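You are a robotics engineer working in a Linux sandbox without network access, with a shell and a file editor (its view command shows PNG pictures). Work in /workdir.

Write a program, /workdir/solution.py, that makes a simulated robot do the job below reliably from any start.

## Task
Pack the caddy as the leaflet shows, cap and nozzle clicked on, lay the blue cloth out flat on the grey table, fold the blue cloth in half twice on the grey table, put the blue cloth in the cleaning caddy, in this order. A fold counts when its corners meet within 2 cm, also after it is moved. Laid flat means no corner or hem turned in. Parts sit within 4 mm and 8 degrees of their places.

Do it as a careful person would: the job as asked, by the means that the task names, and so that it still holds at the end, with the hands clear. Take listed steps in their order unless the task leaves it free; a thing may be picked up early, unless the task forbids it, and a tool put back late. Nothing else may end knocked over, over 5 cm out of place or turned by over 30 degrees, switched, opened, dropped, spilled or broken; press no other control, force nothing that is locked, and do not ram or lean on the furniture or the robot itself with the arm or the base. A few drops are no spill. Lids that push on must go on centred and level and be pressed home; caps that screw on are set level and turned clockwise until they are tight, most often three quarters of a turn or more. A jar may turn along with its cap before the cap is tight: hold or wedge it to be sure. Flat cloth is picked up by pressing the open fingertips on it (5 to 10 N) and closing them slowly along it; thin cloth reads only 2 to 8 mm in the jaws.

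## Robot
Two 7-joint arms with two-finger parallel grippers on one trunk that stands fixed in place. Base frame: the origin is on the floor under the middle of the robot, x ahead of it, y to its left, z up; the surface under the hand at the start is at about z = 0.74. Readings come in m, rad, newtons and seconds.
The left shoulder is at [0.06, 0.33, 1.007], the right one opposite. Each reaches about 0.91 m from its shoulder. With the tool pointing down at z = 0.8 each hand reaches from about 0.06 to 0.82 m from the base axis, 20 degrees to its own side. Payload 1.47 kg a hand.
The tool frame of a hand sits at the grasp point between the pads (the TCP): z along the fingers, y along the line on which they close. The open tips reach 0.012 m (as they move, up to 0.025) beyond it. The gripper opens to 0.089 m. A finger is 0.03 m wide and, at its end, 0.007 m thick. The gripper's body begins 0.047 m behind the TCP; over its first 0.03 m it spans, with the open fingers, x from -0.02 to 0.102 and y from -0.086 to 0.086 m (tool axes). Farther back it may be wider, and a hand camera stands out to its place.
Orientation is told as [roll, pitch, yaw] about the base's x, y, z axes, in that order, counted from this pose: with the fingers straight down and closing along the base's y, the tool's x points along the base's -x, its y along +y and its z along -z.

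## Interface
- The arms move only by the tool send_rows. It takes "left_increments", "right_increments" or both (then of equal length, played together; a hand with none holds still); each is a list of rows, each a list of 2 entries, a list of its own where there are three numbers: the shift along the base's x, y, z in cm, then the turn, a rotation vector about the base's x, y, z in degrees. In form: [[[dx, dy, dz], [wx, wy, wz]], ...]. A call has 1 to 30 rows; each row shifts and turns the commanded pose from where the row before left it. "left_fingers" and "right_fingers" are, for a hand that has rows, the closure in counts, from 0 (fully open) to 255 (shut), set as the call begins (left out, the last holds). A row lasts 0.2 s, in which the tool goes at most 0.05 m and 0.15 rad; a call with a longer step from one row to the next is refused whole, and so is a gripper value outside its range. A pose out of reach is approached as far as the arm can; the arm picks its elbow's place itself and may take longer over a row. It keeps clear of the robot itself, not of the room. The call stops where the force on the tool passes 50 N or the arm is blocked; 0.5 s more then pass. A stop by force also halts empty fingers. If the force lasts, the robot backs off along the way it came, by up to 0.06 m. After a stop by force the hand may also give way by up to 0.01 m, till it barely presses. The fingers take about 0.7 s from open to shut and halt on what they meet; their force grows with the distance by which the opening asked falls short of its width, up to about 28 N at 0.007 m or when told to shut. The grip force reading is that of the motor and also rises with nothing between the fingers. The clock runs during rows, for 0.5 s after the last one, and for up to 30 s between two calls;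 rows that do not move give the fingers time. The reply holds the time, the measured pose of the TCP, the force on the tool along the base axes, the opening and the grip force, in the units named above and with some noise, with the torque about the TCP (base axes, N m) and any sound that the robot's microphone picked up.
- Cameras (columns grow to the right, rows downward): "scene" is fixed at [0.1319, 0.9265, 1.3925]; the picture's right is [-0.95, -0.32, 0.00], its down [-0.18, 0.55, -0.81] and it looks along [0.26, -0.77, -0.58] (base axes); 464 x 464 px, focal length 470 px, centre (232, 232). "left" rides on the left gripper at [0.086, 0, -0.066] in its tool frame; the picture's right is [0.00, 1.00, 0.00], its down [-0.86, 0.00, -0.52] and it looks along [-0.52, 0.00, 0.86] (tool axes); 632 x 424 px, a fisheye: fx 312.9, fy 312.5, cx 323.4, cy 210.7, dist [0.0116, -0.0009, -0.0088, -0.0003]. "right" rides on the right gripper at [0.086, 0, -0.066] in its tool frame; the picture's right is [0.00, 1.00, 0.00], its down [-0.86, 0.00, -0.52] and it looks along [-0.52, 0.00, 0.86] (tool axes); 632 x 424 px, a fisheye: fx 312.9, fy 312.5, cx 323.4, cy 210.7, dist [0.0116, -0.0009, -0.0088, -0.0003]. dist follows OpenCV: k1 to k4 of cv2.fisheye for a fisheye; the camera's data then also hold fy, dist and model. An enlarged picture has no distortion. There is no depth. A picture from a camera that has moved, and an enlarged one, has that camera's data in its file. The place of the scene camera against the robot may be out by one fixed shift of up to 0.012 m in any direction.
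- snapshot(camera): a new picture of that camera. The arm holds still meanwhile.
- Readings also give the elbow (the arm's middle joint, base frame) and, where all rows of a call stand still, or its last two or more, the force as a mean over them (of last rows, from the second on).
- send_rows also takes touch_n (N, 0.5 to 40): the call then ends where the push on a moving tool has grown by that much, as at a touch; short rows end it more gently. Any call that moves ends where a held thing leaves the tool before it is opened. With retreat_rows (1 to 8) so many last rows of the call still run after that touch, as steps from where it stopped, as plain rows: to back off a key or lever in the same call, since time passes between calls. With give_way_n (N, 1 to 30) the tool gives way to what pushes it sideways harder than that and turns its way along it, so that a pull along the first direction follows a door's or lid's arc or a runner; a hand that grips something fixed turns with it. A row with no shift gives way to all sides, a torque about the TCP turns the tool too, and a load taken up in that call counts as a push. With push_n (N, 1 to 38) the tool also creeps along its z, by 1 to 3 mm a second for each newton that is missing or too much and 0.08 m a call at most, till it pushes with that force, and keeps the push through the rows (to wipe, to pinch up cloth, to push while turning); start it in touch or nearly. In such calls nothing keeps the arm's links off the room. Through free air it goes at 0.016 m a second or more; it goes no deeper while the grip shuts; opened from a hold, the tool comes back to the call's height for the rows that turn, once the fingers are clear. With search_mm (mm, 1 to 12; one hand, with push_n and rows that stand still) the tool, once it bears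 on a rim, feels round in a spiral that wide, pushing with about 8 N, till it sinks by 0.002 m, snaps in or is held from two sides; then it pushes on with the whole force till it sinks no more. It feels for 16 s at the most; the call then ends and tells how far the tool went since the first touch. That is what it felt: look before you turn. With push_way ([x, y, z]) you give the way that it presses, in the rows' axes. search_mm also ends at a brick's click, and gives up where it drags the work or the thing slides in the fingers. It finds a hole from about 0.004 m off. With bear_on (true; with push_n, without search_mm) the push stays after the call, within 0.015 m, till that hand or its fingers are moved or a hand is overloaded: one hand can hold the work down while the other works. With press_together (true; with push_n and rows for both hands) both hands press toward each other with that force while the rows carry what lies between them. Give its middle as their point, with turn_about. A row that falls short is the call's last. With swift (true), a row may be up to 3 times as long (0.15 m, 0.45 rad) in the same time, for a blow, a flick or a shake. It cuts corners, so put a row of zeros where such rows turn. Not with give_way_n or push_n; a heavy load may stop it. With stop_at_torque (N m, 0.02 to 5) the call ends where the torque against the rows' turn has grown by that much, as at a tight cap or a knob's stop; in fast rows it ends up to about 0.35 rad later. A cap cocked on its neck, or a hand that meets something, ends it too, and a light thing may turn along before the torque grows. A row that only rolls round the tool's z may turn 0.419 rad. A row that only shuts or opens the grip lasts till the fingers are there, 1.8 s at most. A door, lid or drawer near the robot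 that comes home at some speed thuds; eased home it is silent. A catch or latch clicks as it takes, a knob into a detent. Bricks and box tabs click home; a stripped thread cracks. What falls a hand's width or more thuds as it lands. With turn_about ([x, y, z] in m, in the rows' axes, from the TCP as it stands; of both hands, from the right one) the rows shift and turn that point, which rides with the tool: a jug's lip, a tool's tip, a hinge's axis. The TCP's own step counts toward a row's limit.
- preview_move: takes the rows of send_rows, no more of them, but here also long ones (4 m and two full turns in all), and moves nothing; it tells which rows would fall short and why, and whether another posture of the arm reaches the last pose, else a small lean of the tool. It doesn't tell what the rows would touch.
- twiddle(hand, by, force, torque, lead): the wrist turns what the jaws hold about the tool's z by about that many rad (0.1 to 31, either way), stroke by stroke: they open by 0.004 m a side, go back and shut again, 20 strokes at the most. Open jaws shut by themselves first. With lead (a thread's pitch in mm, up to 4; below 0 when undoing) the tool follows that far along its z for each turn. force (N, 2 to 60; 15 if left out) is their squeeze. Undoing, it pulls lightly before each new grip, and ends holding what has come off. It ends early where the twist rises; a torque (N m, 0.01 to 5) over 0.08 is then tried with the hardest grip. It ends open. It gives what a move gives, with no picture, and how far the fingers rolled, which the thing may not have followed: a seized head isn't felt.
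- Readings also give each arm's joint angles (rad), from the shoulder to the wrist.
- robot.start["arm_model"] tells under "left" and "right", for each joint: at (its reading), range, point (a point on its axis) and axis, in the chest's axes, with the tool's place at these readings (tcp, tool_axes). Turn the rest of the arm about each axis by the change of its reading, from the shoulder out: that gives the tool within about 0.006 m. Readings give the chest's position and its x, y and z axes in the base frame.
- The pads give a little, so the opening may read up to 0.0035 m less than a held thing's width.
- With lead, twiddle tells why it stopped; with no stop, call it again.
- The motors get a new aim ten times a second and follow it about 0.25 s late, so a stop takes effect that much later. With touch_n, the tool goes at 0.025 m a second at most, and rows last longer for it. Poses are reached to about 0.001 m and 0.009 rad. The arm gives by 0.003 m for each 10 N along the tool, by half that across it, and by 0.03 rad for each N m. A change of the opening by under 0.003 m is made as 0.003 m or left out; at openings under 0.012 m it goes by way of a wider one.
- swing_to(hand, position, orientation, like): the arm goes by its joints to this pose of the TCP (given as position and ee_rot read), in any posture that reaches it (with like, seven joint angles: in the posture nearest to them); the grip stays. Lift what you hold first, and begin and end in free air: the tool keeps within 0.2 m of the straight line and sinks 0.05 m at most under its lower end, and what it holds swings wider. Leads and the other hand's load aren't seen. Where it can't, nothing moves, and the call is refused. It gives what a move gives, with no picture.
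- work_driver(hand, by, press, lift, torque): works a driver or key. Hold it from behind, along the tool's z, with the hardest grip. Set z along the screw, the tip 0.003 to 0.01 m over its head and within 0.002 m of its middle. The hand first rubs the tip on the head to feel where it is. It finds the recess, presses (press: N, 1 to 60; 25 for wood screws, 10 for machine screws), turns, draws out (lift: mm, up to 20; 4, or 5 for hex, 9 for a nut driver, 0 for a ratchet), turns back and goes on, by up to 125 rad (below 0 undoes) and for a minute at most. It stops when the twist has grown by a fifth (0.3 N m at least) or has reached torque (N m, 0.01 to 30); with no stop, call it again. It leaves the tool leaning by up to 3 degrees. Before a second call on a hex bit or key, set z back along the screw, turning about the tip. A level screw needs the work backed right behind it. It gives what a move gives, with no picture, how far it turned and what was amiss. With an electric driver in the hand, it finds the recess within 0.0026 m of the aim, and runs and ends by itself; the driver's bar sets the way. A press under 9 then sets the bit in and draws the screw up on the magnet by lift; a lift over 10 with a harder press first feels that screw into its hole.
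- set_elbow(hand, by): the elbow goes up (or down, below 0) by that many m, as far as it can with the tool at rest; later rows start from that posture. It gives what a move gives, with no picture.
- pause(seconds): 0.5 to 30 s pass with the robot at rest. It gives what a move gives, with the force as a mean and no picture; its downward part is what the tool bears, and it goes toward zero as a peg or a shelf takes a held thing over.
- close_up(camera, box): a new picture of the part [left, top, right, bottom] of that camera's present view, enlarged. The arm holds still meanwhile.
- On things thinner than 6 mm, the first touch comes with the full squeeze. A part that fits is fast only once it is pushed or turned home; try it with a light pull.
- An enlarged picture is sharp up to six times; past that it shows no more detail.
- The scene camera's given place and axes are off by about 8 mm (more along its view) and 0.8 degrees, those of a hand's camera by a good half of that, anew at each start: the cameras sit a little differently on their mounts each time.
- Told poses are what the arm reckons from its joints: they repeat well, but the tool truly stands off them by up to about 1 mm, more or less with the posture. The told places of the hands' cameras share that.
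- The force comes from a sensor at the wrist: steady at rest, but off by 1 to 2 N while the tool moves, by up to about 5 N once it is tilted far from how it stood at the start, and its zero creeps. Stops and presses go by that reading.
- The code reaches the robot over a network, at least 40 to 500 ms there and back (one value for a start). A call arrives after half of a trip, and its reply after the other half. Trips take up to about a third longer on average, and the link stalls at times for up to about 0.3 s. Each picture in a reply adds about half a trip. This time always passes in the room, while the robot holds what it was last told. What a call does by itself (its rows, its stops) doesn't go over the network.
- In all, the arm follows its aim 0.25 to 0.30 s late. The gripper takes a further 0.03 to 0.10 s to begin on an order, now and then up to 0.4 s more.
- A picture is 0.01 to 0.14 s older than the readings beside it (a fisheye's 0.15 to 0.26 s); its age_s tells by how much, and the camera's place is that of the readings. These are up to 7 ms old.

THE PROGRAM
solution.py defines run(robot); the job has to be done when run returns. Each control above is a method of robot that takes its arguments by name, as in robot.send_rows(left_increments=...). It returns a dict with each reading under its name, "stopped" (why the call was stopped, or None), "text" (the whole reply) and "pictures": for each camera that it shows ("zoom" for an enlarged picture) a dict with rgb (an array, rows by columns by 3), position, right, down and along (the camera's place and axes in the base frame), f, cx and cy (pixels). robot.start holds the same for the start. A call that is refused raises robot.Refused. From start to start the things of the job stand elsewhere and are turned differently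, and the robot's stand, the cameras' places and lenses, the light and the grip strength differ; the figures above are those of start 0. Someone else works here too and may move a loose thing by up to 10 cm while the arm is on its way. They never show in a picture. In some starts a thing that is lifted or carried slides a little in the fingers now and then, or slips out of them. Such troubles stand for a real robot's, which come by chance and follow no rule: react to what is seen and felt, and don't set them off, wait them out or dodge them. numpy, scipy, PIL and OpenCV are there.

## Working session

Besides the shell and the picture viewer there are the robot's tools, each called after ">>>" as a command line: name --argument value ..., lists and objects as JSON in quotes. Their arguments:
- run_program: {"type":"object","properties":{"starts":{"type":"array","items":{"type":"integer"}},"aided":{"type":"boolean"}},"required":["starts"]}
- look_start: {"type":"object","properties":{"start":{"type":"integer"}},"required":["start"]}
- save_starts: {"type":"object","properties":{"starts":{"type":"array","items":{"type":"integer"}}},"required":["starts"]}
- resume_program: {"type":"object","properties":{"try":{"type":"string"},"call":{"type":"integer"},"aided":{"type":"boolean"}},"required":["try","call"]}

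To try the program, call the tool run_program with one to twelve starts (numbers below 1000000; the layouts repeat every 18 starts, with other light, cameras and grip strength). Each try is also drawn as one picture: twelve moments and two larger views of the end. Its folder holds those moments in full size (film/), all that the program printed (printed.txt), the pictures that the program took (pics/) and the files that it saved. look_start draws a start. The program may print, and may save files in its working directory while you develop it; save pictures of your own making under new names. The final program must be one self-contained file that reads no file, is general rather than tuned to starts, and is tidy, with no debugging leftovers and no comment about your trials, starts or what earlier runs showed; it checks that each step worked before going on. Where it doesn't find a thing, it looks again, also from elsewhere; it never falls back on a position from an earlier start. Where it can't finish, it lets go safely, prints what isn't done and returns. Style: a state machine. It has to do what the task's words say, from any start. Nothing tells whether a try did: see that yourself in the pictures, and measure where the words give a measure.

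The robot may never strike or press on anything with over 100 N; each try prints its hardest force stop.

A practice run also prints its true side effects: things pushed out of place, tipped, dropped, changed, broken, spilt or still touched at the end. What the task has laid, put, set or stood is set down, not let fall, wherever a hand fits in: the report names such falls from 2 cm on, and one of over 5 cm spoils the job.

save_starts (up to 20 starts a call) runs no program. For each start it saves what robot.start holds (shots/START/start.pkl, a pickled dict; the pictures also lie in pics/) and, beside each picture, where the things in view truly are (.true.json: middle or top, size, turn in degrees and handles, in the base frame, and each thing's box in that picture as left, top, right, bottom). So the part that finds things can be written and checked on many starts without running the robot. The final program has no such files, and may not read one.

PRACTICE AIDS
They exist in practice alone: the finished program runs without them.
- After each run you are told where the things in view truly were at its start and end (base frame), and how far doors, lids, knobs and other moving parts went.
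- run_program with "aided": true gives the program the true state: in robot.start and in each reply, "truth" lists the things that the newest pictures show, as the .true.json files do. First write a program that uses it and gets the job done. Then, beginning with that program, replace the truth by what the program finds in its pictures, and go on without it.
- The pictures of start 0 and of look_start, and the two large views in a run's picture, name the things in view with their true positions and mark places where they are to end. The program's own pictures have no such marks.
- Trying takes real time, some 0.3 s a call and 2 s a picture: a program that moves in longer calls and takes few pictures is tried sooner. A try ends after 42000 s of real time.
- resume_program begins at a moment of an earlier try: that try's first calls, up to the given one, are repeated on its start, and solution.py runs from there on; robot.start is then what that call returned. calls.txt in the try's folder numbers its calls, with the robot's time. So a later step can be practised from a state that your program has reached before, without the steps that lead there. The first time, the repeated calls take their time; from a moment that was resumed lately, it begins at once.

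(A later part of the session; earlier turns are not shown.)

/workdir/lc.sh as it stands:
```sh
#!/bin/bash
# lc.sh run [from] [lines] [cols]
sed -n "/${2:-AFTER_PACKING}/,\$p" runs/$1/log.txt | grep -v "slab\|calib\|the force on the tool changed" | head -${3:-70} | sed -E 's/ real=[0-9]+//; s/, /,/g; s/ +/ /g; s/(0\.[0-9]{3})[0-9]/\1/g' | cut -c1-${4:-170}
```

```bash
cd /workdir; ./lc.sh 025_start20 AFTER_PACKING 70 150; echo; ./lc.sh 025_start32 AFTER_PACKING 50 150; ls runs | tail -20
```

```text
#10 t=10 AFTER_PACKING gaps 89.0 89.0 apart 729 open 0.24 top 72 C [[472,76,1],[383,-19,1],[402,-145,1],[524,34,1]]
#10 t=10 FIND_CORNERS gaps 89.0 89.0 apart 729 open 0.24 top 72 C [[472,76,1],[383,-19,1],[402,-145,1],[524,34,1]]
 pair 0.12 way -1 C0[-1 0] s0.24 / C2[-1 1] s0.74 hem 385
 pair 0.09 way -1 -- s-0.14 / C2[-1 1] s0.74 hem 304
 pair -0.30 way -1 -- s-0.22 / C2[-1 1] s0.74 hem 239
#15 t=21 LAY_OUT gaps 89.0 89.0 apart 299 open 0.24 top 72 C [[472,76,1],[383,-19,1],[402,-145,1],[524,34,1]]
 corner left C0[-1 0] s0.10 #17
 corner right C2[0 1] s-0.26 #18
 holds [('l',0.0,0.769)]
 holds [('r',2.6,0.766)]
 corner left C0[-1 0] s-0.17 #24
 holds [('l',0.0,0.769)]
 #28 send_rows STOP stopped in row 4 (left hand): the held thing left the tool; the commanded pose is now the measured one
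 corner left C0[-1 1] s0.30 #30
 holds [('l',3.2,0.769)]
 #34 send_rows STOP stopped in row 10 (left hand): the held thing left the tool; the commanded pose is now the measured one
#35 t=71 DRAW_OUT gaps 0.0 2.6 apart 350 open 0.17 top 373 C [[568,2,1],[753,-145,70],[732,-164,357],[717,-168,51]]
#37 t=77 CHECK_FLAT gaps 50.6 49.6 apart 345 open 0.43 top 55 C [[584,38,1],[637,-186,1],[334,-145,1],[631,-214,1]]
 quad None #42
#42 t=83 FIND_CORNERS gaps 89.0 89.0 apart 343 open 0.43 top 55 C [[584,38,1],[637,-186,1],[334,-145,1],[631,-214,1]]
 pair -0.39 way -1 C0[-1 1] s0.60 / C2[-8 4] s0.57 hem 444
#47 t=86 LAY_OUT gaps 89.0 89.0 apart 299 open 0.43 top 55 C [[584,38,1],[637,-186,1],[334,-145,1],[631,-214,1]]
 corner left C0[0 1] s0.45 #49
 corner right C2[-5 -9] s-1.36 #50
 holds [('l',2.6,0.766)]
 holds [('r',2.6,0.765)]
#55 t=108 DRAW_OUT gaps 2.6 2.6 apart 350 open 0.31 top 385 C [[731,223,356],[763,50,118],[726,-153,371],[809,25,126]]
#57 t=113 CHECK_FLAT gaps 50.6 49.9 apart 345 open 0.51 top 35 C [[355,255,21],[573,47,1],[335,-184,11],[599,25,9]]
 quad None #62
#62 t=120 FIND_CORNERS gaps 89.0 89.0 apart 414 open 0.51 top 35 C [[355,255,21],[573,47,1],[335,-184,11],[599,25,9]]
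 pair -0.17 way 1 C3[ 3 -1] s0.32 / C2[-5 -1] s-0.48 hem 356
 pair 0.63 way 1 C0[-3 3] s0.13 / C3[1 2] s0.50 hem 345
#67 t=123 LAY_OUT gaps 89.0 89.0 apart 298 open 0.51 top 35 C [[355,255,21],[573,47,1],[335,-184,11],[599,25,9]]
 corner left C3[4 4] s0.39 #69
 corner right C2[-5 -5] s-0.76 #70
 #73 send_rows STOP stopped in row 1 (right hand): the force on the tool passed its limit at 70 N (the readings are from after the
 holds [('l',2.6,0.767)]
 holds [('r',1.9,0.764)]
#75 t=144 DRAW_OUT gaps 2.6 1.9 apart 324 open 0.10 top 374 C [[240,205,34],[224,-114,50],[237,-132,373],[240,191,354]]
#77 t=151 CHECK_FLAT gaps 50.6 49.6 apart 320 open 0.97 top 13 C [[289,220,1],[295,-130,1],[644,-126,5],[630,205,13]]
 quad len [356 357 346 342] dents [9 5 2 3] tips [12 8 4 4] ['C3[11 12]','C0[-4 4]','C1[ 0 -3]','C2[-3 2]'] #80
#80 t=155 FIRST_FOLD gaps 89.0 89.0 apart 402 open 0.97 top 13 C [[289,220,1],[295,-130,1],[644,-126,5],[630,205,13]]
 strip [ 0.470 -0.013 0.74 ] turn 75
 corner left C0[0 2] s-0.26 #82
 corner right C1[0 0] s0.62 #83
 holds [('l',2.6,0.766)]
 holds [('r',2.6,0.766)]
#89 t=176 CLOSE_FIRST_FOLD gaps 2.6 2.6 apart 311 open 0.56 top 95 C [[312,63,81],[649,-28,80],[620,-142,3],[296,-45,1]]
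 square C3[-17 -4] s-3.96 #90
 square C2[ 1 -1] s0.37 #91
#93 t=180 CHECK_FIRST_FOLD gaps 49.9 50.6 apart 312 open 0.51 top 17 MISS 15 2 [ 10 1 -12] [2 1 0]
 quad len [177 355 174 359] dents [0 3 0 1] tips [3 5 1 2] ['--','C0[-8 -4]','C2[0 2]','--'] #96
#96 t=186 SECOND_FOLD gaps 89.0 88.3 apart 358 open 0.51 top 17 MISS 15 2 [ 10 1 -12] [2 1 0]
 corner right C0[0 6] s-0.60 #98
 holds [('l',2.6,0.766),('r',4.5,0.767)]
#103 t=200 CLOSE_SECOND_FOLD gaps 2.6 4.5 apart 126 open 0.47 top 23 MISS 6 2 [2 5 4] [2 1 0]
 corner right C1[0 0] s0.33 #105
#108 t=209 CHECK_SECOND_FOLD gaps 29.4 30.4 apart 247 open 0.34 top 25 MISS 18 2 [-18 -1 1] [ 2 1 -1]
 quad len [181 278 290 152] dents [ 3 1 65 5] tips [ 6 1 93 22] ['--','--','--','C0[ 1 21]'] #114
#114 t=217 FIND_CORNERS gaps 89.0 89.0 apart 391 open 0.34 top 25 MISS 18 2 [-18 -1 1] [ 2 1 -1]
 pair 0.55 way 1 -- s0.16 / C1[-1 0] s0.45 hem 360
 pair -0.38 way 1 C0[ 5 -7] s0.11 / C1[-1 0] s0.45 hem 186
 pair -0.74 way 1 C0[ 5 -7] s0.11 / -- s-0.86 hem 303
 pair 0.02 way -1 -- s0.07 / C1[-1 0] s0.45 hem 297
 pair -0.53 way 1 -- s0.07 / C0[3 7] s-0.60 hem 339
#119 t=221 LAY_OUT gaps 89.0 89.0 apart 300 open 0.34 top 25 MISS 18 2 [-18 -1 1] [ 2 1 -1]
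 corner left -- s-0.40 #121
 corner right C1[1 0] s0.66 #122
 holds [('l',3.8,0.767)]
 holds [('r',5.8,0.767)]

#10 t=11 AFTER_PACKING gaps 88.9 88.9 apart 729 open 0.29 top 64 C [[431,231,1],[338,173,1],[301,52,1],[519,174,4]]
#10 t=11 FIND_CORNERS gaps 88.9 88.9 apart 729 open 0.29 top 64 C [[431,231,1],[338,173,1],[301,52,1],[519,174,4]]
 pair 1.35 way 1 C3[ 0 -1] s0.59 / C2[ 2 -1] s0.79 hem 357
 pair -0.33 way 1 -- s-0.95 / C3[1 1] s0.71 hem 258
#15 t=24 LAY_OUT gaps 88.9 88.9 apart 300 open 0.29 top 64 C [[431,231,1],[338,173,1],[301,52,1],[519,174,4]]
 corner left C3[-1 1] s-0.22 #17
 corner right C2[ 2 -2] s0.24 #18
 holds [('l',2.4,0.766)]
 holds [('r',3.3,0.766)]
#23 t=51 DRAW_OUT gaps 2.4 2.4 apart 314 open 0.08 top 366 C [[203,193,31],[227,-127,47],[246,-155,336],[218,186,340]]
#25 t=57 CHECK_FLAT gaps 49.9 49.5 apart 311 open 0.96 top 18 C [[260,195,1],[322,-146,1],[664,-101,1],[604,243,1]]
 quad len [348 345 347 345] dents [9 2 6 4] tips [4 6 7 6] ['C3[1 0]','C0[ 1 -9]','C1[ 3 -7]','C2[3 4]'] #28
#28 t=61 FIRST_FOLD gaps 88.9 88.9 apart 356 open 0.96 top 18 C [[260,195,1],[322,-146,1],[664,-101,1],[604,243,1]]
 strip [0.44 0.045 0.74 ] turn 81
 corner left C0[ 0 -1] s0.51 #30
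 corner right C1[0 2] s-0.04 #31
 holds [('l',2.4,0.766)]
 holds [('r',2.4,0.765)]
#37 t=86 CLOSE_FIRST_FOLD gaps 2.4 2.4 apart 304 open 0.56 top 97 C [[275,105,82],[617,51,83],[616,-60,1],[273,-12,18]]
 square C3[-5 -7] s-0.87 #38
 square C2[-3 0] s0.60 #39
#41 t=90 CHECK_FIRST_FOLD gaps 49.9 50.4 apart 305 open 0.51 top 20 MISS 12 7 [ 5 -5 -10] [ 7 2 -2]
 quad len [358 176 351 175] dents [3 1 2 1] tips [3 4 6 2] ['--','--','C3[-4 -1]','C2[ 0 -2]'] #44
#44 t=96 SECOND_FOLD gaps 88.9 88.4 apart 356 open 0.51 top 20 MISS 12 7 [ 5 -5 -10] [ 7 2 -2]
 corner right C2[ 0 -3] s-0.34 #46
 holds [('l',6.8,0.766),('r',7.9,0.766)]
#51 t=112 CLOSE_SECOND_FOLD gaps 6.8 7.9 apart 125 open 0.46 top 34 MISS 11 32 [ 3 -5 -10] [ -3 -8 -31]
 corner right C0[ 4 22] s-0.65 #53
#56 t=120 CHECK_SECOND_FOLD gaps 29.9 30.4 apart 247 open 0.28 top 23 SPREAD xy 48 3d 48 [[-1,-19,9],[-6,25,3],[2,17,20],[4,-22,0]] at [267 0 741]
 quad len [178 214 181 179] dents [ 0 16 1 4] tips [ 2 18 9 7] ['--','--','C0[-9 -4]','--'] #59
#59 t=126 FIND_CORNERS gaps 88.4 88.9 apart 398 open 0.28 top 23 SPREAD xy 48 3d 48 [[-1,-19,9],[-6,25,3],[2,17,20],[4,-22,0]] at [267 0 741]
 pair -0.87 way 1 -- s0.60 / -- s-0.40 hem 176
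 pair -0.41 way 1 -- s0.60 / C0[1 0] s-0.89 hem 364
 pair -0.67 way 1 -- s-0.27 / -- s-0.40 hem 336
#64 t=131 LAY_OUT gaps 88.4 88.9 apart 299 open 0.28 top 23 SPREAD xy 48 3d 48 [[-1,-19,9],[-6,25,3],[2,17,20],[4,-22,0]] at [267 0 741]
 corner left -- s-0.53 #66
 corner right C0[-2 1] s-0.73 #67
 holds [('l',4.0,0.767)]
 holds [('r',4.0,0.767)]
#72 t=158 DRAW_OUT gaps 3.3 2.4 apart 278 open 0.11 top 369 C [[240,-135,364],[212,-34,240],[201,-36,253],[243,57,155]]
#74 t=164 CHECK_FLAT gaps 49.9 49.9 apart 276 open 0.25 top 36 C [[616,-36,6],[492,8,1],[497,4,5],[432,83,12]]
 quad len [201 114 179 243] dents [ 1 30 14 18] tips [21 32 53 21] ['--','--','--','--'] #79
#79 t=170 FIND_CORNERS gaps 88.9 88.9 apart 407 open 0.25 top 36 C [[616,-36,6],[492,8,1],[497,4,5],[432,83,12]]
 pair -0.55 way -1 C3[-2 -5] s0.63 / C0[2 0] s-0.69 hem 272
 pair -0.77 way -1 -- s0.45 / C2[ 0 -1] s-0.06 hem 210
 pair -0.87 way 1 -- s0.45 / C0[2 0] s-0.69 hem 408
 pair -0.88 way -1 -- s0.45 / C0[2 0] s-0.69 hem 367
 pair -0.54 way -1 -- s-0.33 / C3[-1 3] s0.65 hem 235
 pair -0.92 way -1 -- s-0.33 / C2[ 0 -1] s-0.06 hem 358
#84 t=175 LAY_OUT gaps 88.9 88.9 apart 298 open 0.25 top 36 C [[616,-36,6],[492,8,1],[497,4,5],[432,83,12]]
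023_start8
023_start9
024_start7
024_start9
025_start18
025_start19
025_start20
025_start21
025_start22
025_start23
025_start24
025_start28
025_start29
025_start31
025_start32
025_start34
026_start23
027_start23
028_start0
029_start23
```

```bash
cd /workdir; cat t/vs.py; cat t/ld.py; python3 t/vs.py 4 400 025_start20:96,98,105,113 025_start32:44,46,53,59
```

```text
exec(open('/workdir/t/ld.py').read())
# vs.py cols size run:n,n ...
cols,size=int(sys.argv[1]),int(sys.argv[2]); ims=[]
for a in sys.argv[3:]:
    run,ns=a.split(':'); V=views(run); keys=sorted(V)
    for n in ns.split(','):
        n=int(n); n=keys[n] if n<0 else n
        if n not in V: print('no',n,keys); continue
        v,T=V[n]; im=plain(v,size); k=size/max(v.size)
        for i,c in enumerate(T.get('blue cloth',{}).get('own_corners',[])):
            q=v.pixels(c)*k; cv2.circle(im,(int(q[0]),int(q[1])),2,(0,0,255),-1); cv2.putText(im,str(i),(int(q[0])+3,int(q[1])-3),0,.4,(0,255,255))
        ims.append(label(im,run[4:].replace('start','')+':%d'%n))
tile(ims,cols)
import sys,glob,json,pickle,os,time
for _f in sorted(glob.glob('/workdir/src/[a-f]_*.py')):
    if 'old' not in _f: exec(compile(open(_f).read(),_f,'exec'))
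np.set_printoptions(precision=4,suppress=True,linewidth=200)
def shots(run):
    calls=[]; last=None
    for c in pickle.load(open(f'/workdir/runs/{run}/calls.pkl','rb')):
        if 'left_position' in c[3]: last=c[3]
        if c[1] in('snapshot','close_up'): calls.append((c[0],c[1],c[2],{**(last or {}),**c[3]}))
    files=[f for f in sorted(glob.glob(f'/workdir/runs/{run}/pics/*.png'),key=lambda f:int(os.path.basename(f).split('_')[0])) if not os.path.basename(f).startswith('000_')]
    out=[]
    for c,f in zip(calls,files):
        d=json.load(open(f[:-4]+'.json')); d['rgb']=cv2.imread(f)[:,:,::-1].copy(); h=c[2]['camera']; r=c[3]
        pose=None if h=='scene' else (np.array(r[h+'_position']),Rotation.from_euler('xyz',r[h+'_ee_rot']).as_matrix()@TOOL_DOWN)
        out.append(dict(pic=d,hand=h,pose=pose,file=f,reading=r,n=c[0],args=c[2]))
    return out
def sample(img,px):
    px=np.asarray(px,np.float32); sh=px.shape[:-1]; p=px.reshape(-1,sh[-1],2)
    return cv2.remap(img,p[...,0],p[...,1],cv2.INTER_LINEAR,borderMode=cv2.BORDER_REPLICATE).reshape(sh+img.shape[2:])
CAM=np.array([.0864,0,-.066])
def corrected(s,m):
    v=View(s['pic']); R=s['pose'][1]; v.origin=v.origin+R@m[:3]; v.axes=v.axes@turn(R@m[3:6]).T
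    if len(m)>6: v.focal=v.focal*(1+m[6])
    return v

def calibrated(run,cache={}):
    S=shots(run); out={}
    for h in HANDS:
        own=[s for s in S if s['hand']==h]; grey=table_grey(View(own[0]['pic']))
        m0=rough_mount(View(own[0]['pic'],own[0]['pose'],grey=grey)); m,met=fine_mount([s['pic'] for s in own[3:5]],own[3]['pose'],m0,grey); out[h]=(m0,m,met,grey)
        for s in own: s['view']=View(s['pic'],s['pose'],m,grey)
    return S,out
NAMES=['screen spray','air blower','spray cap','blower nozzle','keyboard brush']
def partviews(S):
    out={n:[] for n in NAMES}; k=-1
    for s in S[10:]:
        if s['hand']=='right': k+=1
        else: out[NAMES[k]].append(s)
    return out
def load20(st):
    f=f'/workdir/t/c{st}.pkl'; S=shots(f'020_start{st}')
    if not os.path.exists(f): pickle.dump(calibrated(f'020_start{st}')[1],open(f,'wb'))
    o=pickle.load(open(f,'rb'))
    for s in S: s['view']=View(s['pic'],s['pose'],o[s['hand']][1],o[s['hand']][3])
    return S,pickle.load(open(f'/workdir/runs/020_start{st}/T.pkl','rb'))
PN=dict(zip(NAMES,(SPRAY,BLOWER,CAP,NOZZLE,BRUSH)))
def overlay(v,p,size=500,margin=25):
    im=np.uint8(np.clip(v.rgb*140,0,255))[:,:,::-1].copy(); P,N=p.outline(v); off,fall=edge_offsets(v,p.part.edge_image(v,p.cover(v)),P,N,.0015)
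    px=v.pixels(P); a=v.pixels(p.rings()).reshape(-1,2); lo,hi=a.min(0)-margin,a.max(0)+margin; w=(hi-lo).max(); lo=(lo+hi)/2-w/2; k=size/w
    im=cv2.warpAffine(im,np.float32([[k,0,-lo[0]*k],[0,k,-lo[1]*k]]),(size,size))
    for q,o,f in zip(px,off,fall): cv2.circle(im,tuple(np.int32((q-lo)*k+.5)),1,(255,255,255) if abs(o)<.0003 and f>.05 else (255,0,255) if f>.05 else (255,128,0),-1)
    return im
def tile(ims,cols,f='/workdir/v/a.png'):
    ims=ims+[0*ims[0]]*(-len(ims)%cols); cv2.imwrite(f,np.vstack([np.hstack(ims[i:i+cols]) for i in range(0,len(ims),cols)]))
def views(run):
    """call number -> (View, truth dict)"""
    V=pickle.load(open(f'/workdir/runs/{run}/views.pkl','rb')); S={s['n']:s for s in shots(run)}; out={}
    for n,h,tool,gap,m,g,T in V:
        v=View(S[n]['pic'],tool,m,g,gap); v.file=S[n]['file']; v.hand=h; out[n]=(v,{t['name']:t for t in (T or []) if 'centre' in t})
    return out
def plain(v,size=400):
    im=np.uint8(np.clip(v.rgb*140,0,255))[:,:,::-1].copy(); k=size/max(im.shape[:2]); im=cv2.resize(im,None,fx=k,fy=k,interpolation=cv2.INTER_AREA)
    return cv2.copyMakeBorder(im,0,size-im.shape[0],0,size-im.shape[1],cv2.BORDER_CONSTANT)
def label(im,t): cv2.putText(im,str(t),(3,14),0,.5,(0,0,0),3); cv2.putText(im,str(t),(3,14),0,.5,(255,255,255),1); return im
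```

View /workdir/v/a.png

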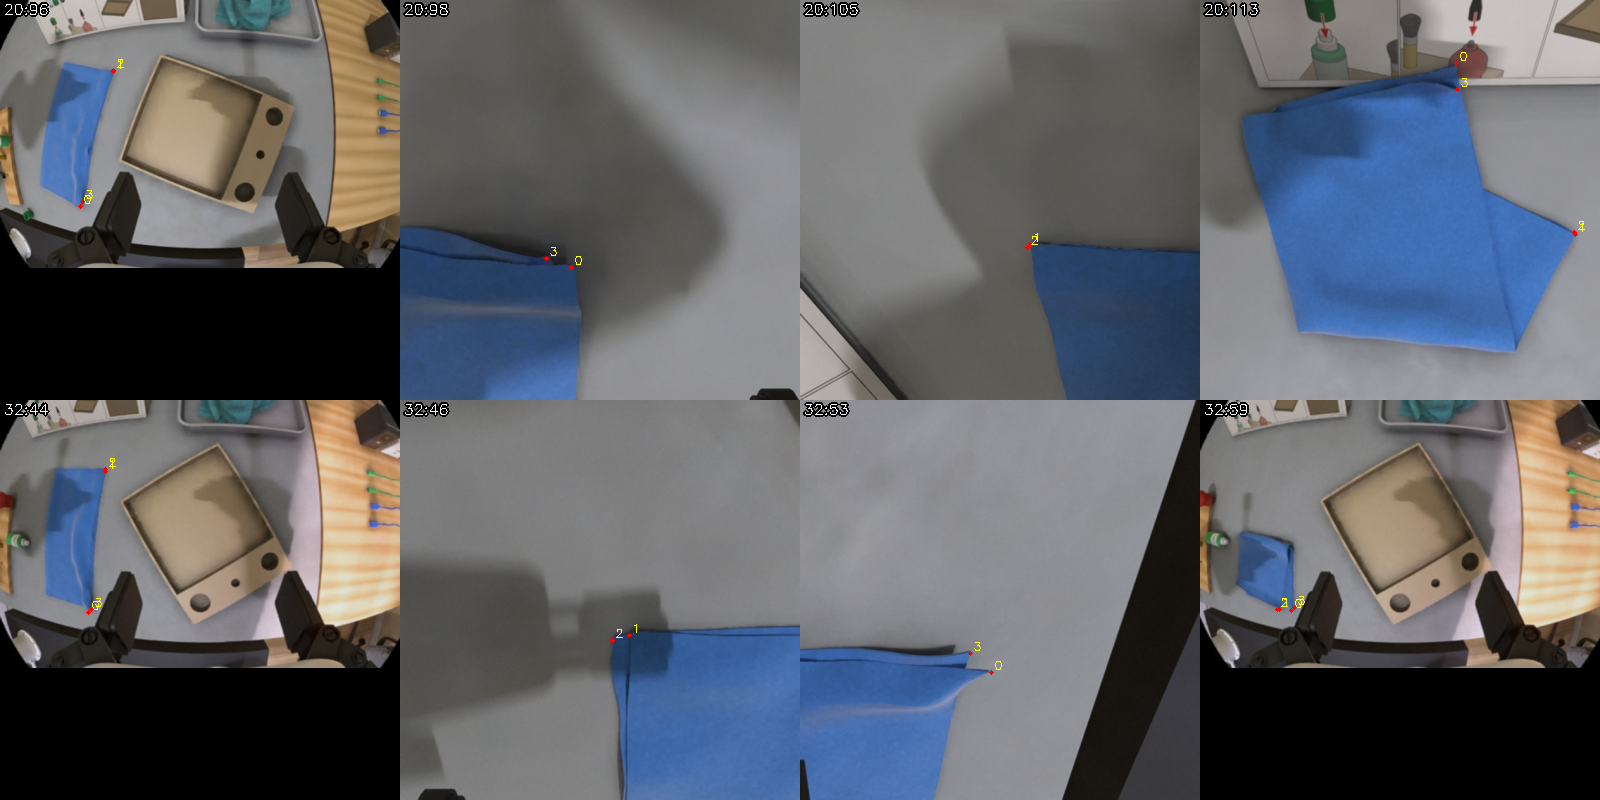

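```bash
cd /workdir; python3 t/vs.py 4 400 025_start20:79,90,95,91 025_start32:27,38,43,39; for s in 22 23 28 31 34 18 24; do echo "== $s"; ./lc.sh 025_start$s CHECK_FLAT 200 140 | grep -A40 -m1 "FIRST_FOLD" | grep "FIRST_FOLD\|SECOND_FOLD\|holds\|TAKE" | cut -d' ' -f3,4,9- | head -9; done
```

```text
== 22
FIRST_FOLD gaps open 0.96 top 8 C [[345,281,1],[276,-64,1],[588,-134,1],[658,211,1]]
[('l',2.7,0.766)]
[('r',2.4,0.766)]
CLOSE_FIRST_FOLD gaps open 0.54 top 96 C [[275,101,79],[621,46,81],[610,-71,8],[265,-22,14]]
CHECK_FIRST_FOLD gaps open 0.52 top 10 MISS 1 3 [ 0 1 -1] [-3 -2 -1]
SECOND_FOLD gaps open 0.52 top 10 MISS 1 3 [ 0 1 -1] [-3 -2 -1]
[('l',8.1,0.766),('r',6.3,0.766)]
CLOSE_SECOND_FOLD gaps open 0.46 top 20 MISS 1 4 [ 0 1 -1] [-1 -3 -3]
CHECK_SECOND_FOLD gaps open 0.27 top 17 SPREAD xy 11 3d 17 [[-3,1,2],[0,0,15],[7,-3,13],[-3,3,0]] at [265 -32 
== 23
FIRST_FOLD gaps open 0.98 top 6 C [[330,227,1],[302,-117,1],[646,-166,1],[679,181,1]]
[('l',2.5,0.766)]
[('r',2.5,0.765)]
CLOSE_FIRST_FOLD gaps open 0.56 top 96 C [[298,82,80],[631,12,81],[627,-100,5],[285,-36,8]]
CHECK_FIRST_FOLD gaps open 0.51 top 8 MISS 6 5 [ 6 0 -1] [ 5 -1 -2]
SECOND_FOLD gaps open 0.51 top 8 MISS 6 5 [ 6 0 -1] [ 5 -1 -2]
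[('l',7.7,0.766),('r',6.8,0.766)]
CLOSE_SECOND_FOLD gaps open 0.46 top 22 MISS 7 5 [ 7 0 -1] [ 0 -1 -5]
CHECK_SECOND_FOLD gaps open 0.27 top 20 SPREAD xy 9 3d 17 [[-5,2,2],[-1,-2,13],[4,-2,16],[2,3,0]] at [286 -43 
== 28
FIRST_FOLD gaps open 0.99 top 6 C [[322,141,1],[254,-198,1],[592,-285,1],[664,55,1]]
[('l',2.3,0.765)]
[('r',2.3,0.765)]
CLOSE_FIRST_FOLD gaps open 0.56 top 95 C [[317,62,81],[646,-25,81],[634,-141,5],[296,-57,8]]
CHECK_FIRST_FOLD gaps open 0.52 top 8 MISS 6 5 [ 6 2 -1] [ 4 -3 -2]
SECOND_FOLD gaps open 0.52 top 8 MISS 6 5 [ 6 2 -1] [ 4 -3 -2]
[('l',8.5,0.765),('r',7.9,0.766)]
CLOSE_SECOND_FOLD gaps open 0.46 top 22 MISS 6 5 [ 6 2 -1] [-1 -3 -4]
CHECK_SECOND_FOLD gaps open 0.27 top 24 SPREAD xy 9 3d 14 [[-3,2,2],[-3,-3,11],[1,-4,11],[4,4,0]] at [282 -62 
== 31
FIRST_FOLD gaps open 0.96 top 42 C [[282,167,1],[305,-183,1],[655,-157,1],[610,198,1]]
[('l',2.4,0.766)]
[('r',2.4,0.766)]
CLOSE_FIRST_FOLD gaps open 0.57 top 96 C [[279,38,81],[616,-34,80],[603,-154,1],[255,-82,7]]
CHECK_FIRST_FOLD gaps open 0.52 top 9 MISS 2 6 [ 1 -2 -1] [ 6 -1 -1]
SECOND_FOLD gaps open 0.52 top 9 MISS 2 6 [ 1 -2 -1] [ 6 -1 -1]
[('l',7.7,0.766),('r',3.2,0.767)]
CLOSE_SECOND_FOLD gaps open 0.47 top 32 MISS 3 31 [ 2 -2 -1] [ 0 -1 -31]
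CHECK_SECOND_FOLD gaps open 0.26 top 21 SPREAD xy 9 3d 21 [[-3,-2,2],[-2,3,5],[6,1,20],[-1,-2,0]] at [254 -90 
== 34
FIRST_FOLD gaps open 0.98 top 5 C [[278,183,1],[285,-163,1],[633,-175,1],[634,179,1]]
[('l',2.5,0.766)]
[('r',2.9,0.767)]
CLOSE_FIRST_FOLD gaps open 0.56 top 95 C [[278,93,81],[613,39,78],[612,-75,1],[261,-25,7]]
CHECK_FIRST_FOLD gaps open 0.52 top 8 MISS 1 5 [ 0 -1 -1] [ 4 -3 -2]
SECOND_FOLD gaps open 0.52 top 8 MISS 1 5 [ 0 -1 -1] [ 4 -3 -2]
[('l',8.4,0.766),('r',7.6,0.769)]
CLOSE_SECOND_FOLD gaps open 0.46 top 21 MISS 2 6 [ 0 -1 -2] [-1 -2 -6]
CHECK_SECOND_FOLD gaps open 0.27 top 21 SPREAD xy 9 3d 19 [[-3,2,2],[-2,0,13],[6,-3,17],[-2,2,0]] at [244 -25 
== 18
FIRST_FOLD gaps open 0.99 top 6 C [[647,98,1],[291,95,5],[287,-253,1],[634,-252,4]]
[('l',2.4,0.766)]
[('r',2.4,0.766)]
CLOSE_FIRST_FOLD gaps open 0.56 top 95 C [[255,-62,1],[300,55,81],[634,-35,80],[591,-156,1]]
CHECK_FIRST_FOLD gaps open 0.52 top 21 MISS 15 10 [15 -4 2] [ 9 -5 0]
SECOND_FOLD gaps open 0.52 top 21 MISS 15 10 [15 -4 2] [ 9 -5 0]
[('l',8.9,0.767),('r',2.4,0.767)]
CLOSE_SECOND_FOLD gaps open 0.47 top 24 MISS 4 10 [ 0 -3 3] [ 9 -6 0]
CHECK_SECOND_FOLD gaps open 0.27 top 17 SPREAD xy 19 3d 19 [[4,10,5],[6,4,3],[0,-10,1],[-8,-4,0]] at [ 603 -16
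== 24
FIRST_FOLD gaps open 1.00 top 8 C [[602,159,1],[602,-191,1],[250,-201,1],[252,148,1]]
[('l',2.8,0.766)]
[('r',2.3,0.766)]
CLOSE_FIRST_FOLD gaps open 0.57 top 100 C [[243,-3,2],[587,-67,8],[614,44,80],[286,97,89]]
CHECK_FIRST_FOLD gaps open 0.52 top 13 MISS 14 6 [13 5 2] [ 4 -5 1]
SECOND_FOLD gaps open 0.52 top 13 MISS 14 6 [13 5 2] [ 4 -5 1]
[('l',9.2,0.767),('r',12.4,0.767)]
CLOSE_SECOND_FOLD gaps open 0.47 top 21 MISS 14 5 [ 0 5 14] [ 3 -5 1]
CHECK_SECOND_FOLD gaps open 0.27 top 23 SPREAD xy 15 3d 18 [[-9,2,12],[2,0,0],[5,-5,2],[2,5,15]] at [581 -70 7
```

View /workdir/v/a.png

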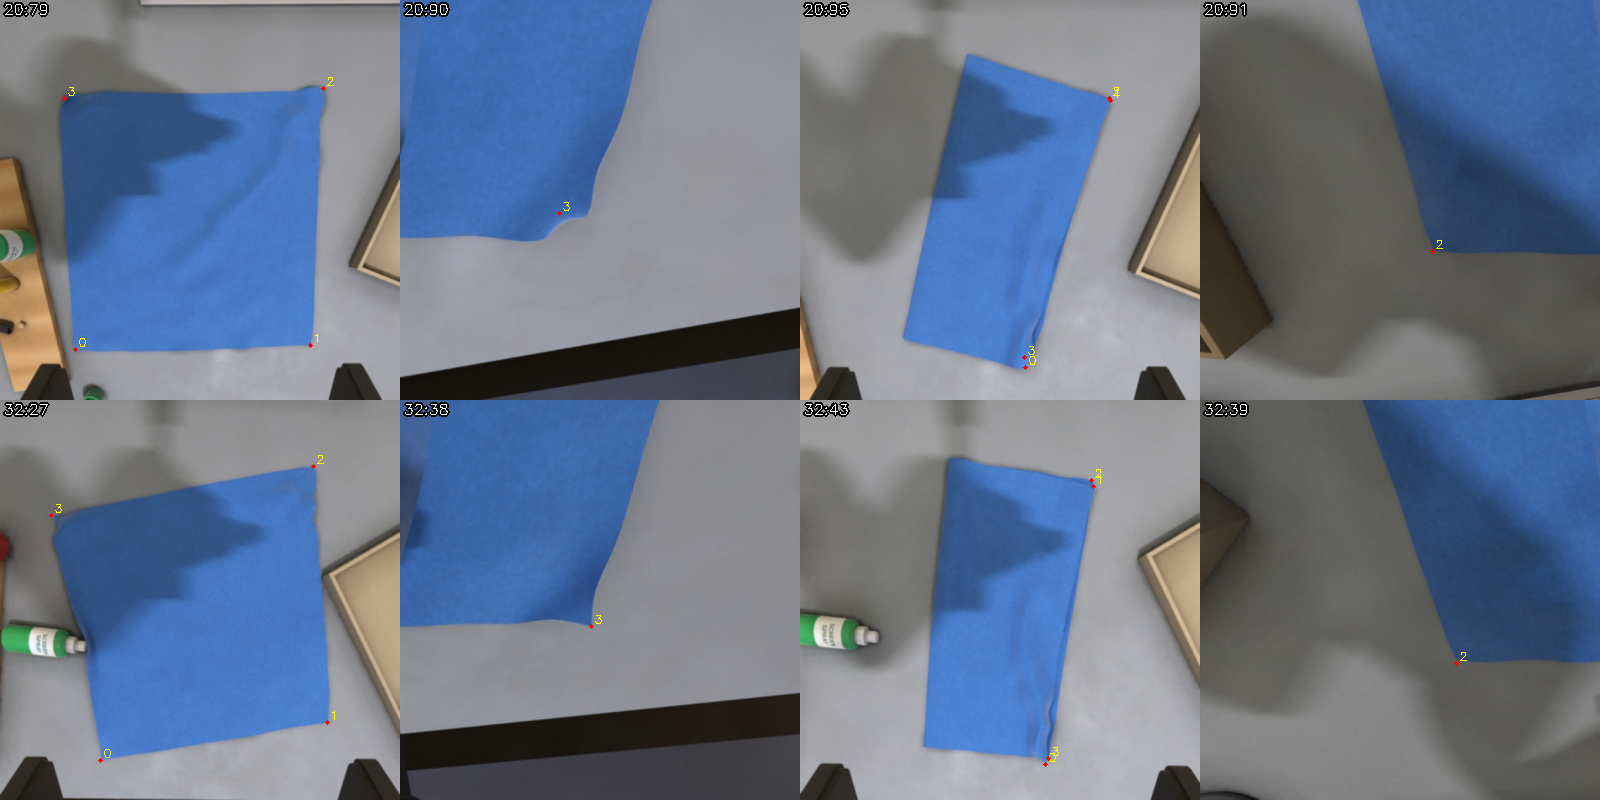

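```bash
cd /workdir; for s in 18 19 20 21 22 23 24 28 29 31 32 34; do echo "== $s"; ./lc.sh 025_start$s AFTER_PACKING 400 200 | grep "DRAW_OUT\|CHECK_FLAT\|CLOSE_FIRST" | cut -d' ' -f3,5,6,8,11- | head -7; done
```

```text
== 18
DRAW_OUT 1.9 1.9 349 top 385 C [[218,137,354],[195,-38,74],[143,-294,302],[266,-99,201]]
CHECK_FLAT 49.9 49.6 345 top 48 C [[610,114,5],[300,-46,3],[491,-306,48],[559,-74,1]]
DRAW_OUT 1.9 2.4 312 top 373 C [[698,100,27],[693,77,373],[698,-254,353],[710,-245,36]]
CHECK_FLAT 49.9 50.4 309 top 6 C [[647,98,1],[291,95,5],[287,-253,1],[634,-252,4]]
CLOSE_FIRST_FOLD 2.4 2.4 313 top 95 C [[255,-62,1],[300,55,81],[634,-35,80],[591,-156,1]]
== 19
DRAW_OUT 1.6 2.4 349 top 372 C [[714,311,211],[664,3,74],[712,-114,357],[724,176,222]]
CHECK_FLAT 50.8 50.0 345 top 30 C [[460,314,30],[595,-1,9],[327,-116,5],[466,179,3]]
DRAW_OUT 2.4 2.0 321 top 385 C [[204,229,35],[226,256,357],[227,-78,352],[241,-83,102]]
CHECK_FLAT 50.0 50.8 317 top 24 C [[276,239,1],[630,261,2],[644,-85,1],[329,-96,1]]
DRAW_OUT 2.4 2.4 311 top 369 C [[230,243,30],[227,251,353],[227,-95,351],[225,-85,59]]
CHECK_FLAT 49.6 49.6 308 top 12 C [[280,255,1],[632,243,1],[629,-98,1],[300,-82,1]]
== 20
DRAW_OUT 0.0 2.6 350 top 373 C [[568,2,1],[753,-145,70],[732,-164,357],[717,-168,51]]
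CHECK_FLAT 50.6 49.6 345 top 55 C [[584,38,1],[637,-186,1],[334,-145,1],[631,-214,1]]
DRAW_OUT 2.6 2.6 350 top 385 C [[731,223,356],[763,50,118],[726,-153,371],[809,25,126]]
CHECK_FLAT 50.6 49.9 345 top 35 C [[355,255,21],[573,47,1],[335,-184,11],[599,25,9]]
DRAW_OUT 2.6 1.9 324 top 374 C [[240,205,34],[224,-114,50],[237,-132,373],[240,191,354]]
CHECK_FLAT 50.6 49.6 320 top 13 C [[289,220,1],[295,-130,1],[644,-126,5],[630,205,13]]
CLOSE_FIRST_FOLD 2.6 2.6 311 top 95 C [[312,63,81],[649,-28,80],[620,-142,3],[296,-45,1]]
== 21
DRAW_OUT 3.9 2.8 295 top 368 C [[224,130,32],[234,-196,33],[243,-228,353],[212,93,346]]
CHECK_FLAT 50.4 49.6 292 top 9 C [[259,136,1],[301,-204,1],[652,-177,1],[582,138,1]]
DRAW_OUT 2.5 2.8 320 top 370 C [[699,137,354],[698,-218,355],[704,-222,32],[696,108,50]]
CHECK_FLAT 49.6 50.4 316 top 13 C [[285,133,1],[286,-218,1],[640,-223,1],[632,112,1]]
DRAW_OUT 2.5 2.5 320 top 370 C [[699,139,355],[698,-217,355],[718,-221,32],[699,116,43]]
CHECK_FLAT 50.1 50.4 316 top 18 C [[286,138,1],[284,-215,1],[627,-219,2],[632,115,1]]
DRAW_OUT 2.5 2.5 320 top 371 C [[700,140,356],[697,-218,355],[709,-220,31],[701,117,42]]
== 22
DRAW_OUT 2.4 2.4 309 top 374 C [[285,279,35],[210,-47,35],[221,-64,358],[260,256,339]]
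CHECK_FLAT 49.5 49.5 305 top 37 C [[311,277,1],[280,-68,1],[621,-116,1],[644,230,1]]
DRAW_OUT 2.4 2.4 320 top 370 C [[220,260,33],[223,-84,35],[216,-102,354],[225,242,341]]
CHECK_FLAT 50.4 50.1 318 top 32 C [[269,260,1],[274,-87,1],[623,-99,1],[601,251,1]]
DRAW_OUT 2.4 2.4 320 top 371 C [[753,201,357],[677,-148,354],[692,-154,33],[754,193,37]]
CHECK_FLAT 49.5 50.1 317 top 8 C [[345,281,1],[276,-64,1],[588,-134,1],[658,211,1]]
CLOSE_FIRST_FOLD 2.7 2.4 315 top 96 C [[275,101,79],[621,46,81],[610,-71,8],[265,-22,14]]
== 23
DRAW_OUT 2.8 2.5 315 top 369 C [[280,233,31],[249,-101,42],[239,-126,354],[276,222,353]]
CHECK_FLAT 49.9 49.9 310 top 6 C [[330,227,1],[302,-117,1],[646,-166,1],[679,181,1]]
CLOSE_FIRST_FOLD 2.5 2.5 304 top 96 C [[298,82,80],[631,12,81],[627,-100,5],[285,-36,8]]
== 24
DRAW_OUT 1.6 2.3 349 top 377 C [[769,163,172],[659,-130,71],[687,-229,356],[727,62,241]]
CHECK_FLAT 49.9 49.9 346 top 26 C [[519,221,1],[588,-125,1],[295,-185,1],[450,94,5]]
DRAW_OUT 2.3 2.8 319 top 368 C [[197,162,353],[197,-192,353],[178,-197,35],[177,143,35]]
CHECK_FLAT 49.9 50.4 316 top 8 C [[602,159,1],[602,-191,1],[250,-201,1],[252,148,1]]
CLOSE_FIRST_FOLD 2.3 2.3 309 top 100 C [[243,-3,2],[587,-67,8],[614,44,80],[286,97,89]]
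== 28
DRAW_OUT 2.3 2.3 314 top 369 C [[266,154,34],[196,-174,35],[196,-201,353],[268,140,353]]
CHECK_FLAT 49.7 50.4 310 top 6 C [[322,141,1],[254,-198,1],[592,-285,1],[664,55,1]]
CLOSE_FIRST_FOLD 2.3 2.3 306 top 95 C [[317,62,81],[646,-25,81],[634,-141,5],[296,-57,8]]
== 29
DRAW_OUT 3.1 2.5 305 top 375 C [[698,120,352],[602,-55,110],[700,-218,356],[730,77,307]]
CHECK_FLAT 50.4 50.4 302 top 51 C [[325,124,1],[353,-88,1],[333,-218,1],[377,82,1]]
DRAW_OUT 2.0 2.5 349 top 377 C [[274,77,126],[184,-132,260],[130,-97,195],[294,133,314]]
CHECK_FLAT 49.6 50.4 346 top 36 C [[443,58,1],[510,-238,1],[384,-155,4],[648,42,1]]
DRAW_OUT 2.5 3.6 349 top 389 C [[263,44,109],[201,-168,310],[153,-60,225],[291,196,353]]
CHECK_FLAT 50.1 50.1 345 top 36 C [[423,42,1],[535,-245,1],[431,-128,16],[615,147,9]]
== 31
DRAW_OUT 2.4 2.4 321 top 371 C [[203,157,33],[224,-177,34],[247,-201,353],[209,150,354]]
CHECK_FLAT 50.4 49.9 317 top 44 C [[289,171,1],[303,-178,1],[654,-158,1],[615,194,1]]
DRAW_OUT 2.4 2.4 323 top 370 C [[188,153,32],[216,-183,35],[247,-202,352],[208,156,354]]
CHECK_FLAT 50.4 49.9 320 top 42 C [[282,167,1],[305,-183,1],[655,-157,1],[610,198,1]]
CLOSE_FIRST_FOLD 2.4 2.4 307 top 96 C [[279,38,81],[616,-34,80],[603,-154,1],[255,-82,7]]
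== 32
DRAW_OUT 2.4 2.4 314 top 366 C [[203,193,31],[227,-127,47],[246,-155,336],[218,186,340]]
CHECK_FLAT 49.9 49.5 311 top 18 C [[260,195,1],[322,-146,1],[664,-101,1],[604,243,1]]
CLOSE_FIRST_FOLD 2.4 2.4 304 top 97 C [[275,105,82],[617,51,83],[616,-60,1],[273,-12,18]]
DRAW_OUT 3.3 2.4 278 top 369 C [[240,-135,364],[212,-34,240],[201,-36,253],[243,57,155]]
CHECK_FLAT 49.9 49.9 276 top 36 C [[616,-36,6],[492,8,1],[497,4,5],[432,83,12]]
DRAW_OUT 4.0 2.0 253 top 387 C [[774,109,156],[774,113,188],[777,139,184],[719,-77,374]]
CHECK_FLAT 49.9 49.9 253 top 49 C [[550,130,8],[519,156,20],[520,179,18],[285,-32,4]]
== 34
DRAW_OUT 2.5 2.9 323 top 371 C [[208,182,32],[226,-153,41],[226,-176,353],[227,182,356]]
CHECK_FLAT 50.0 49.6 319 top 5 C [[278,183,1],[285,-163,1],[633,-175,1],[634,179,1]]
CLOSE_FIRST_FOLD 2.5 2.5 304 top 95 C [[278,93,81],[613,39,78],[612,-75,1],[261,-25,7]]
```

```bash
cd /workdir; python3 t/vs.py 4 400 025_start18:14,15 025_start19:14,15 025_start20:14,15 025_start21:14,15 025_start24:14,15 025_start29:14,15 025_start23:14,15 025_start34:14,15
```

```text
(no output)
```

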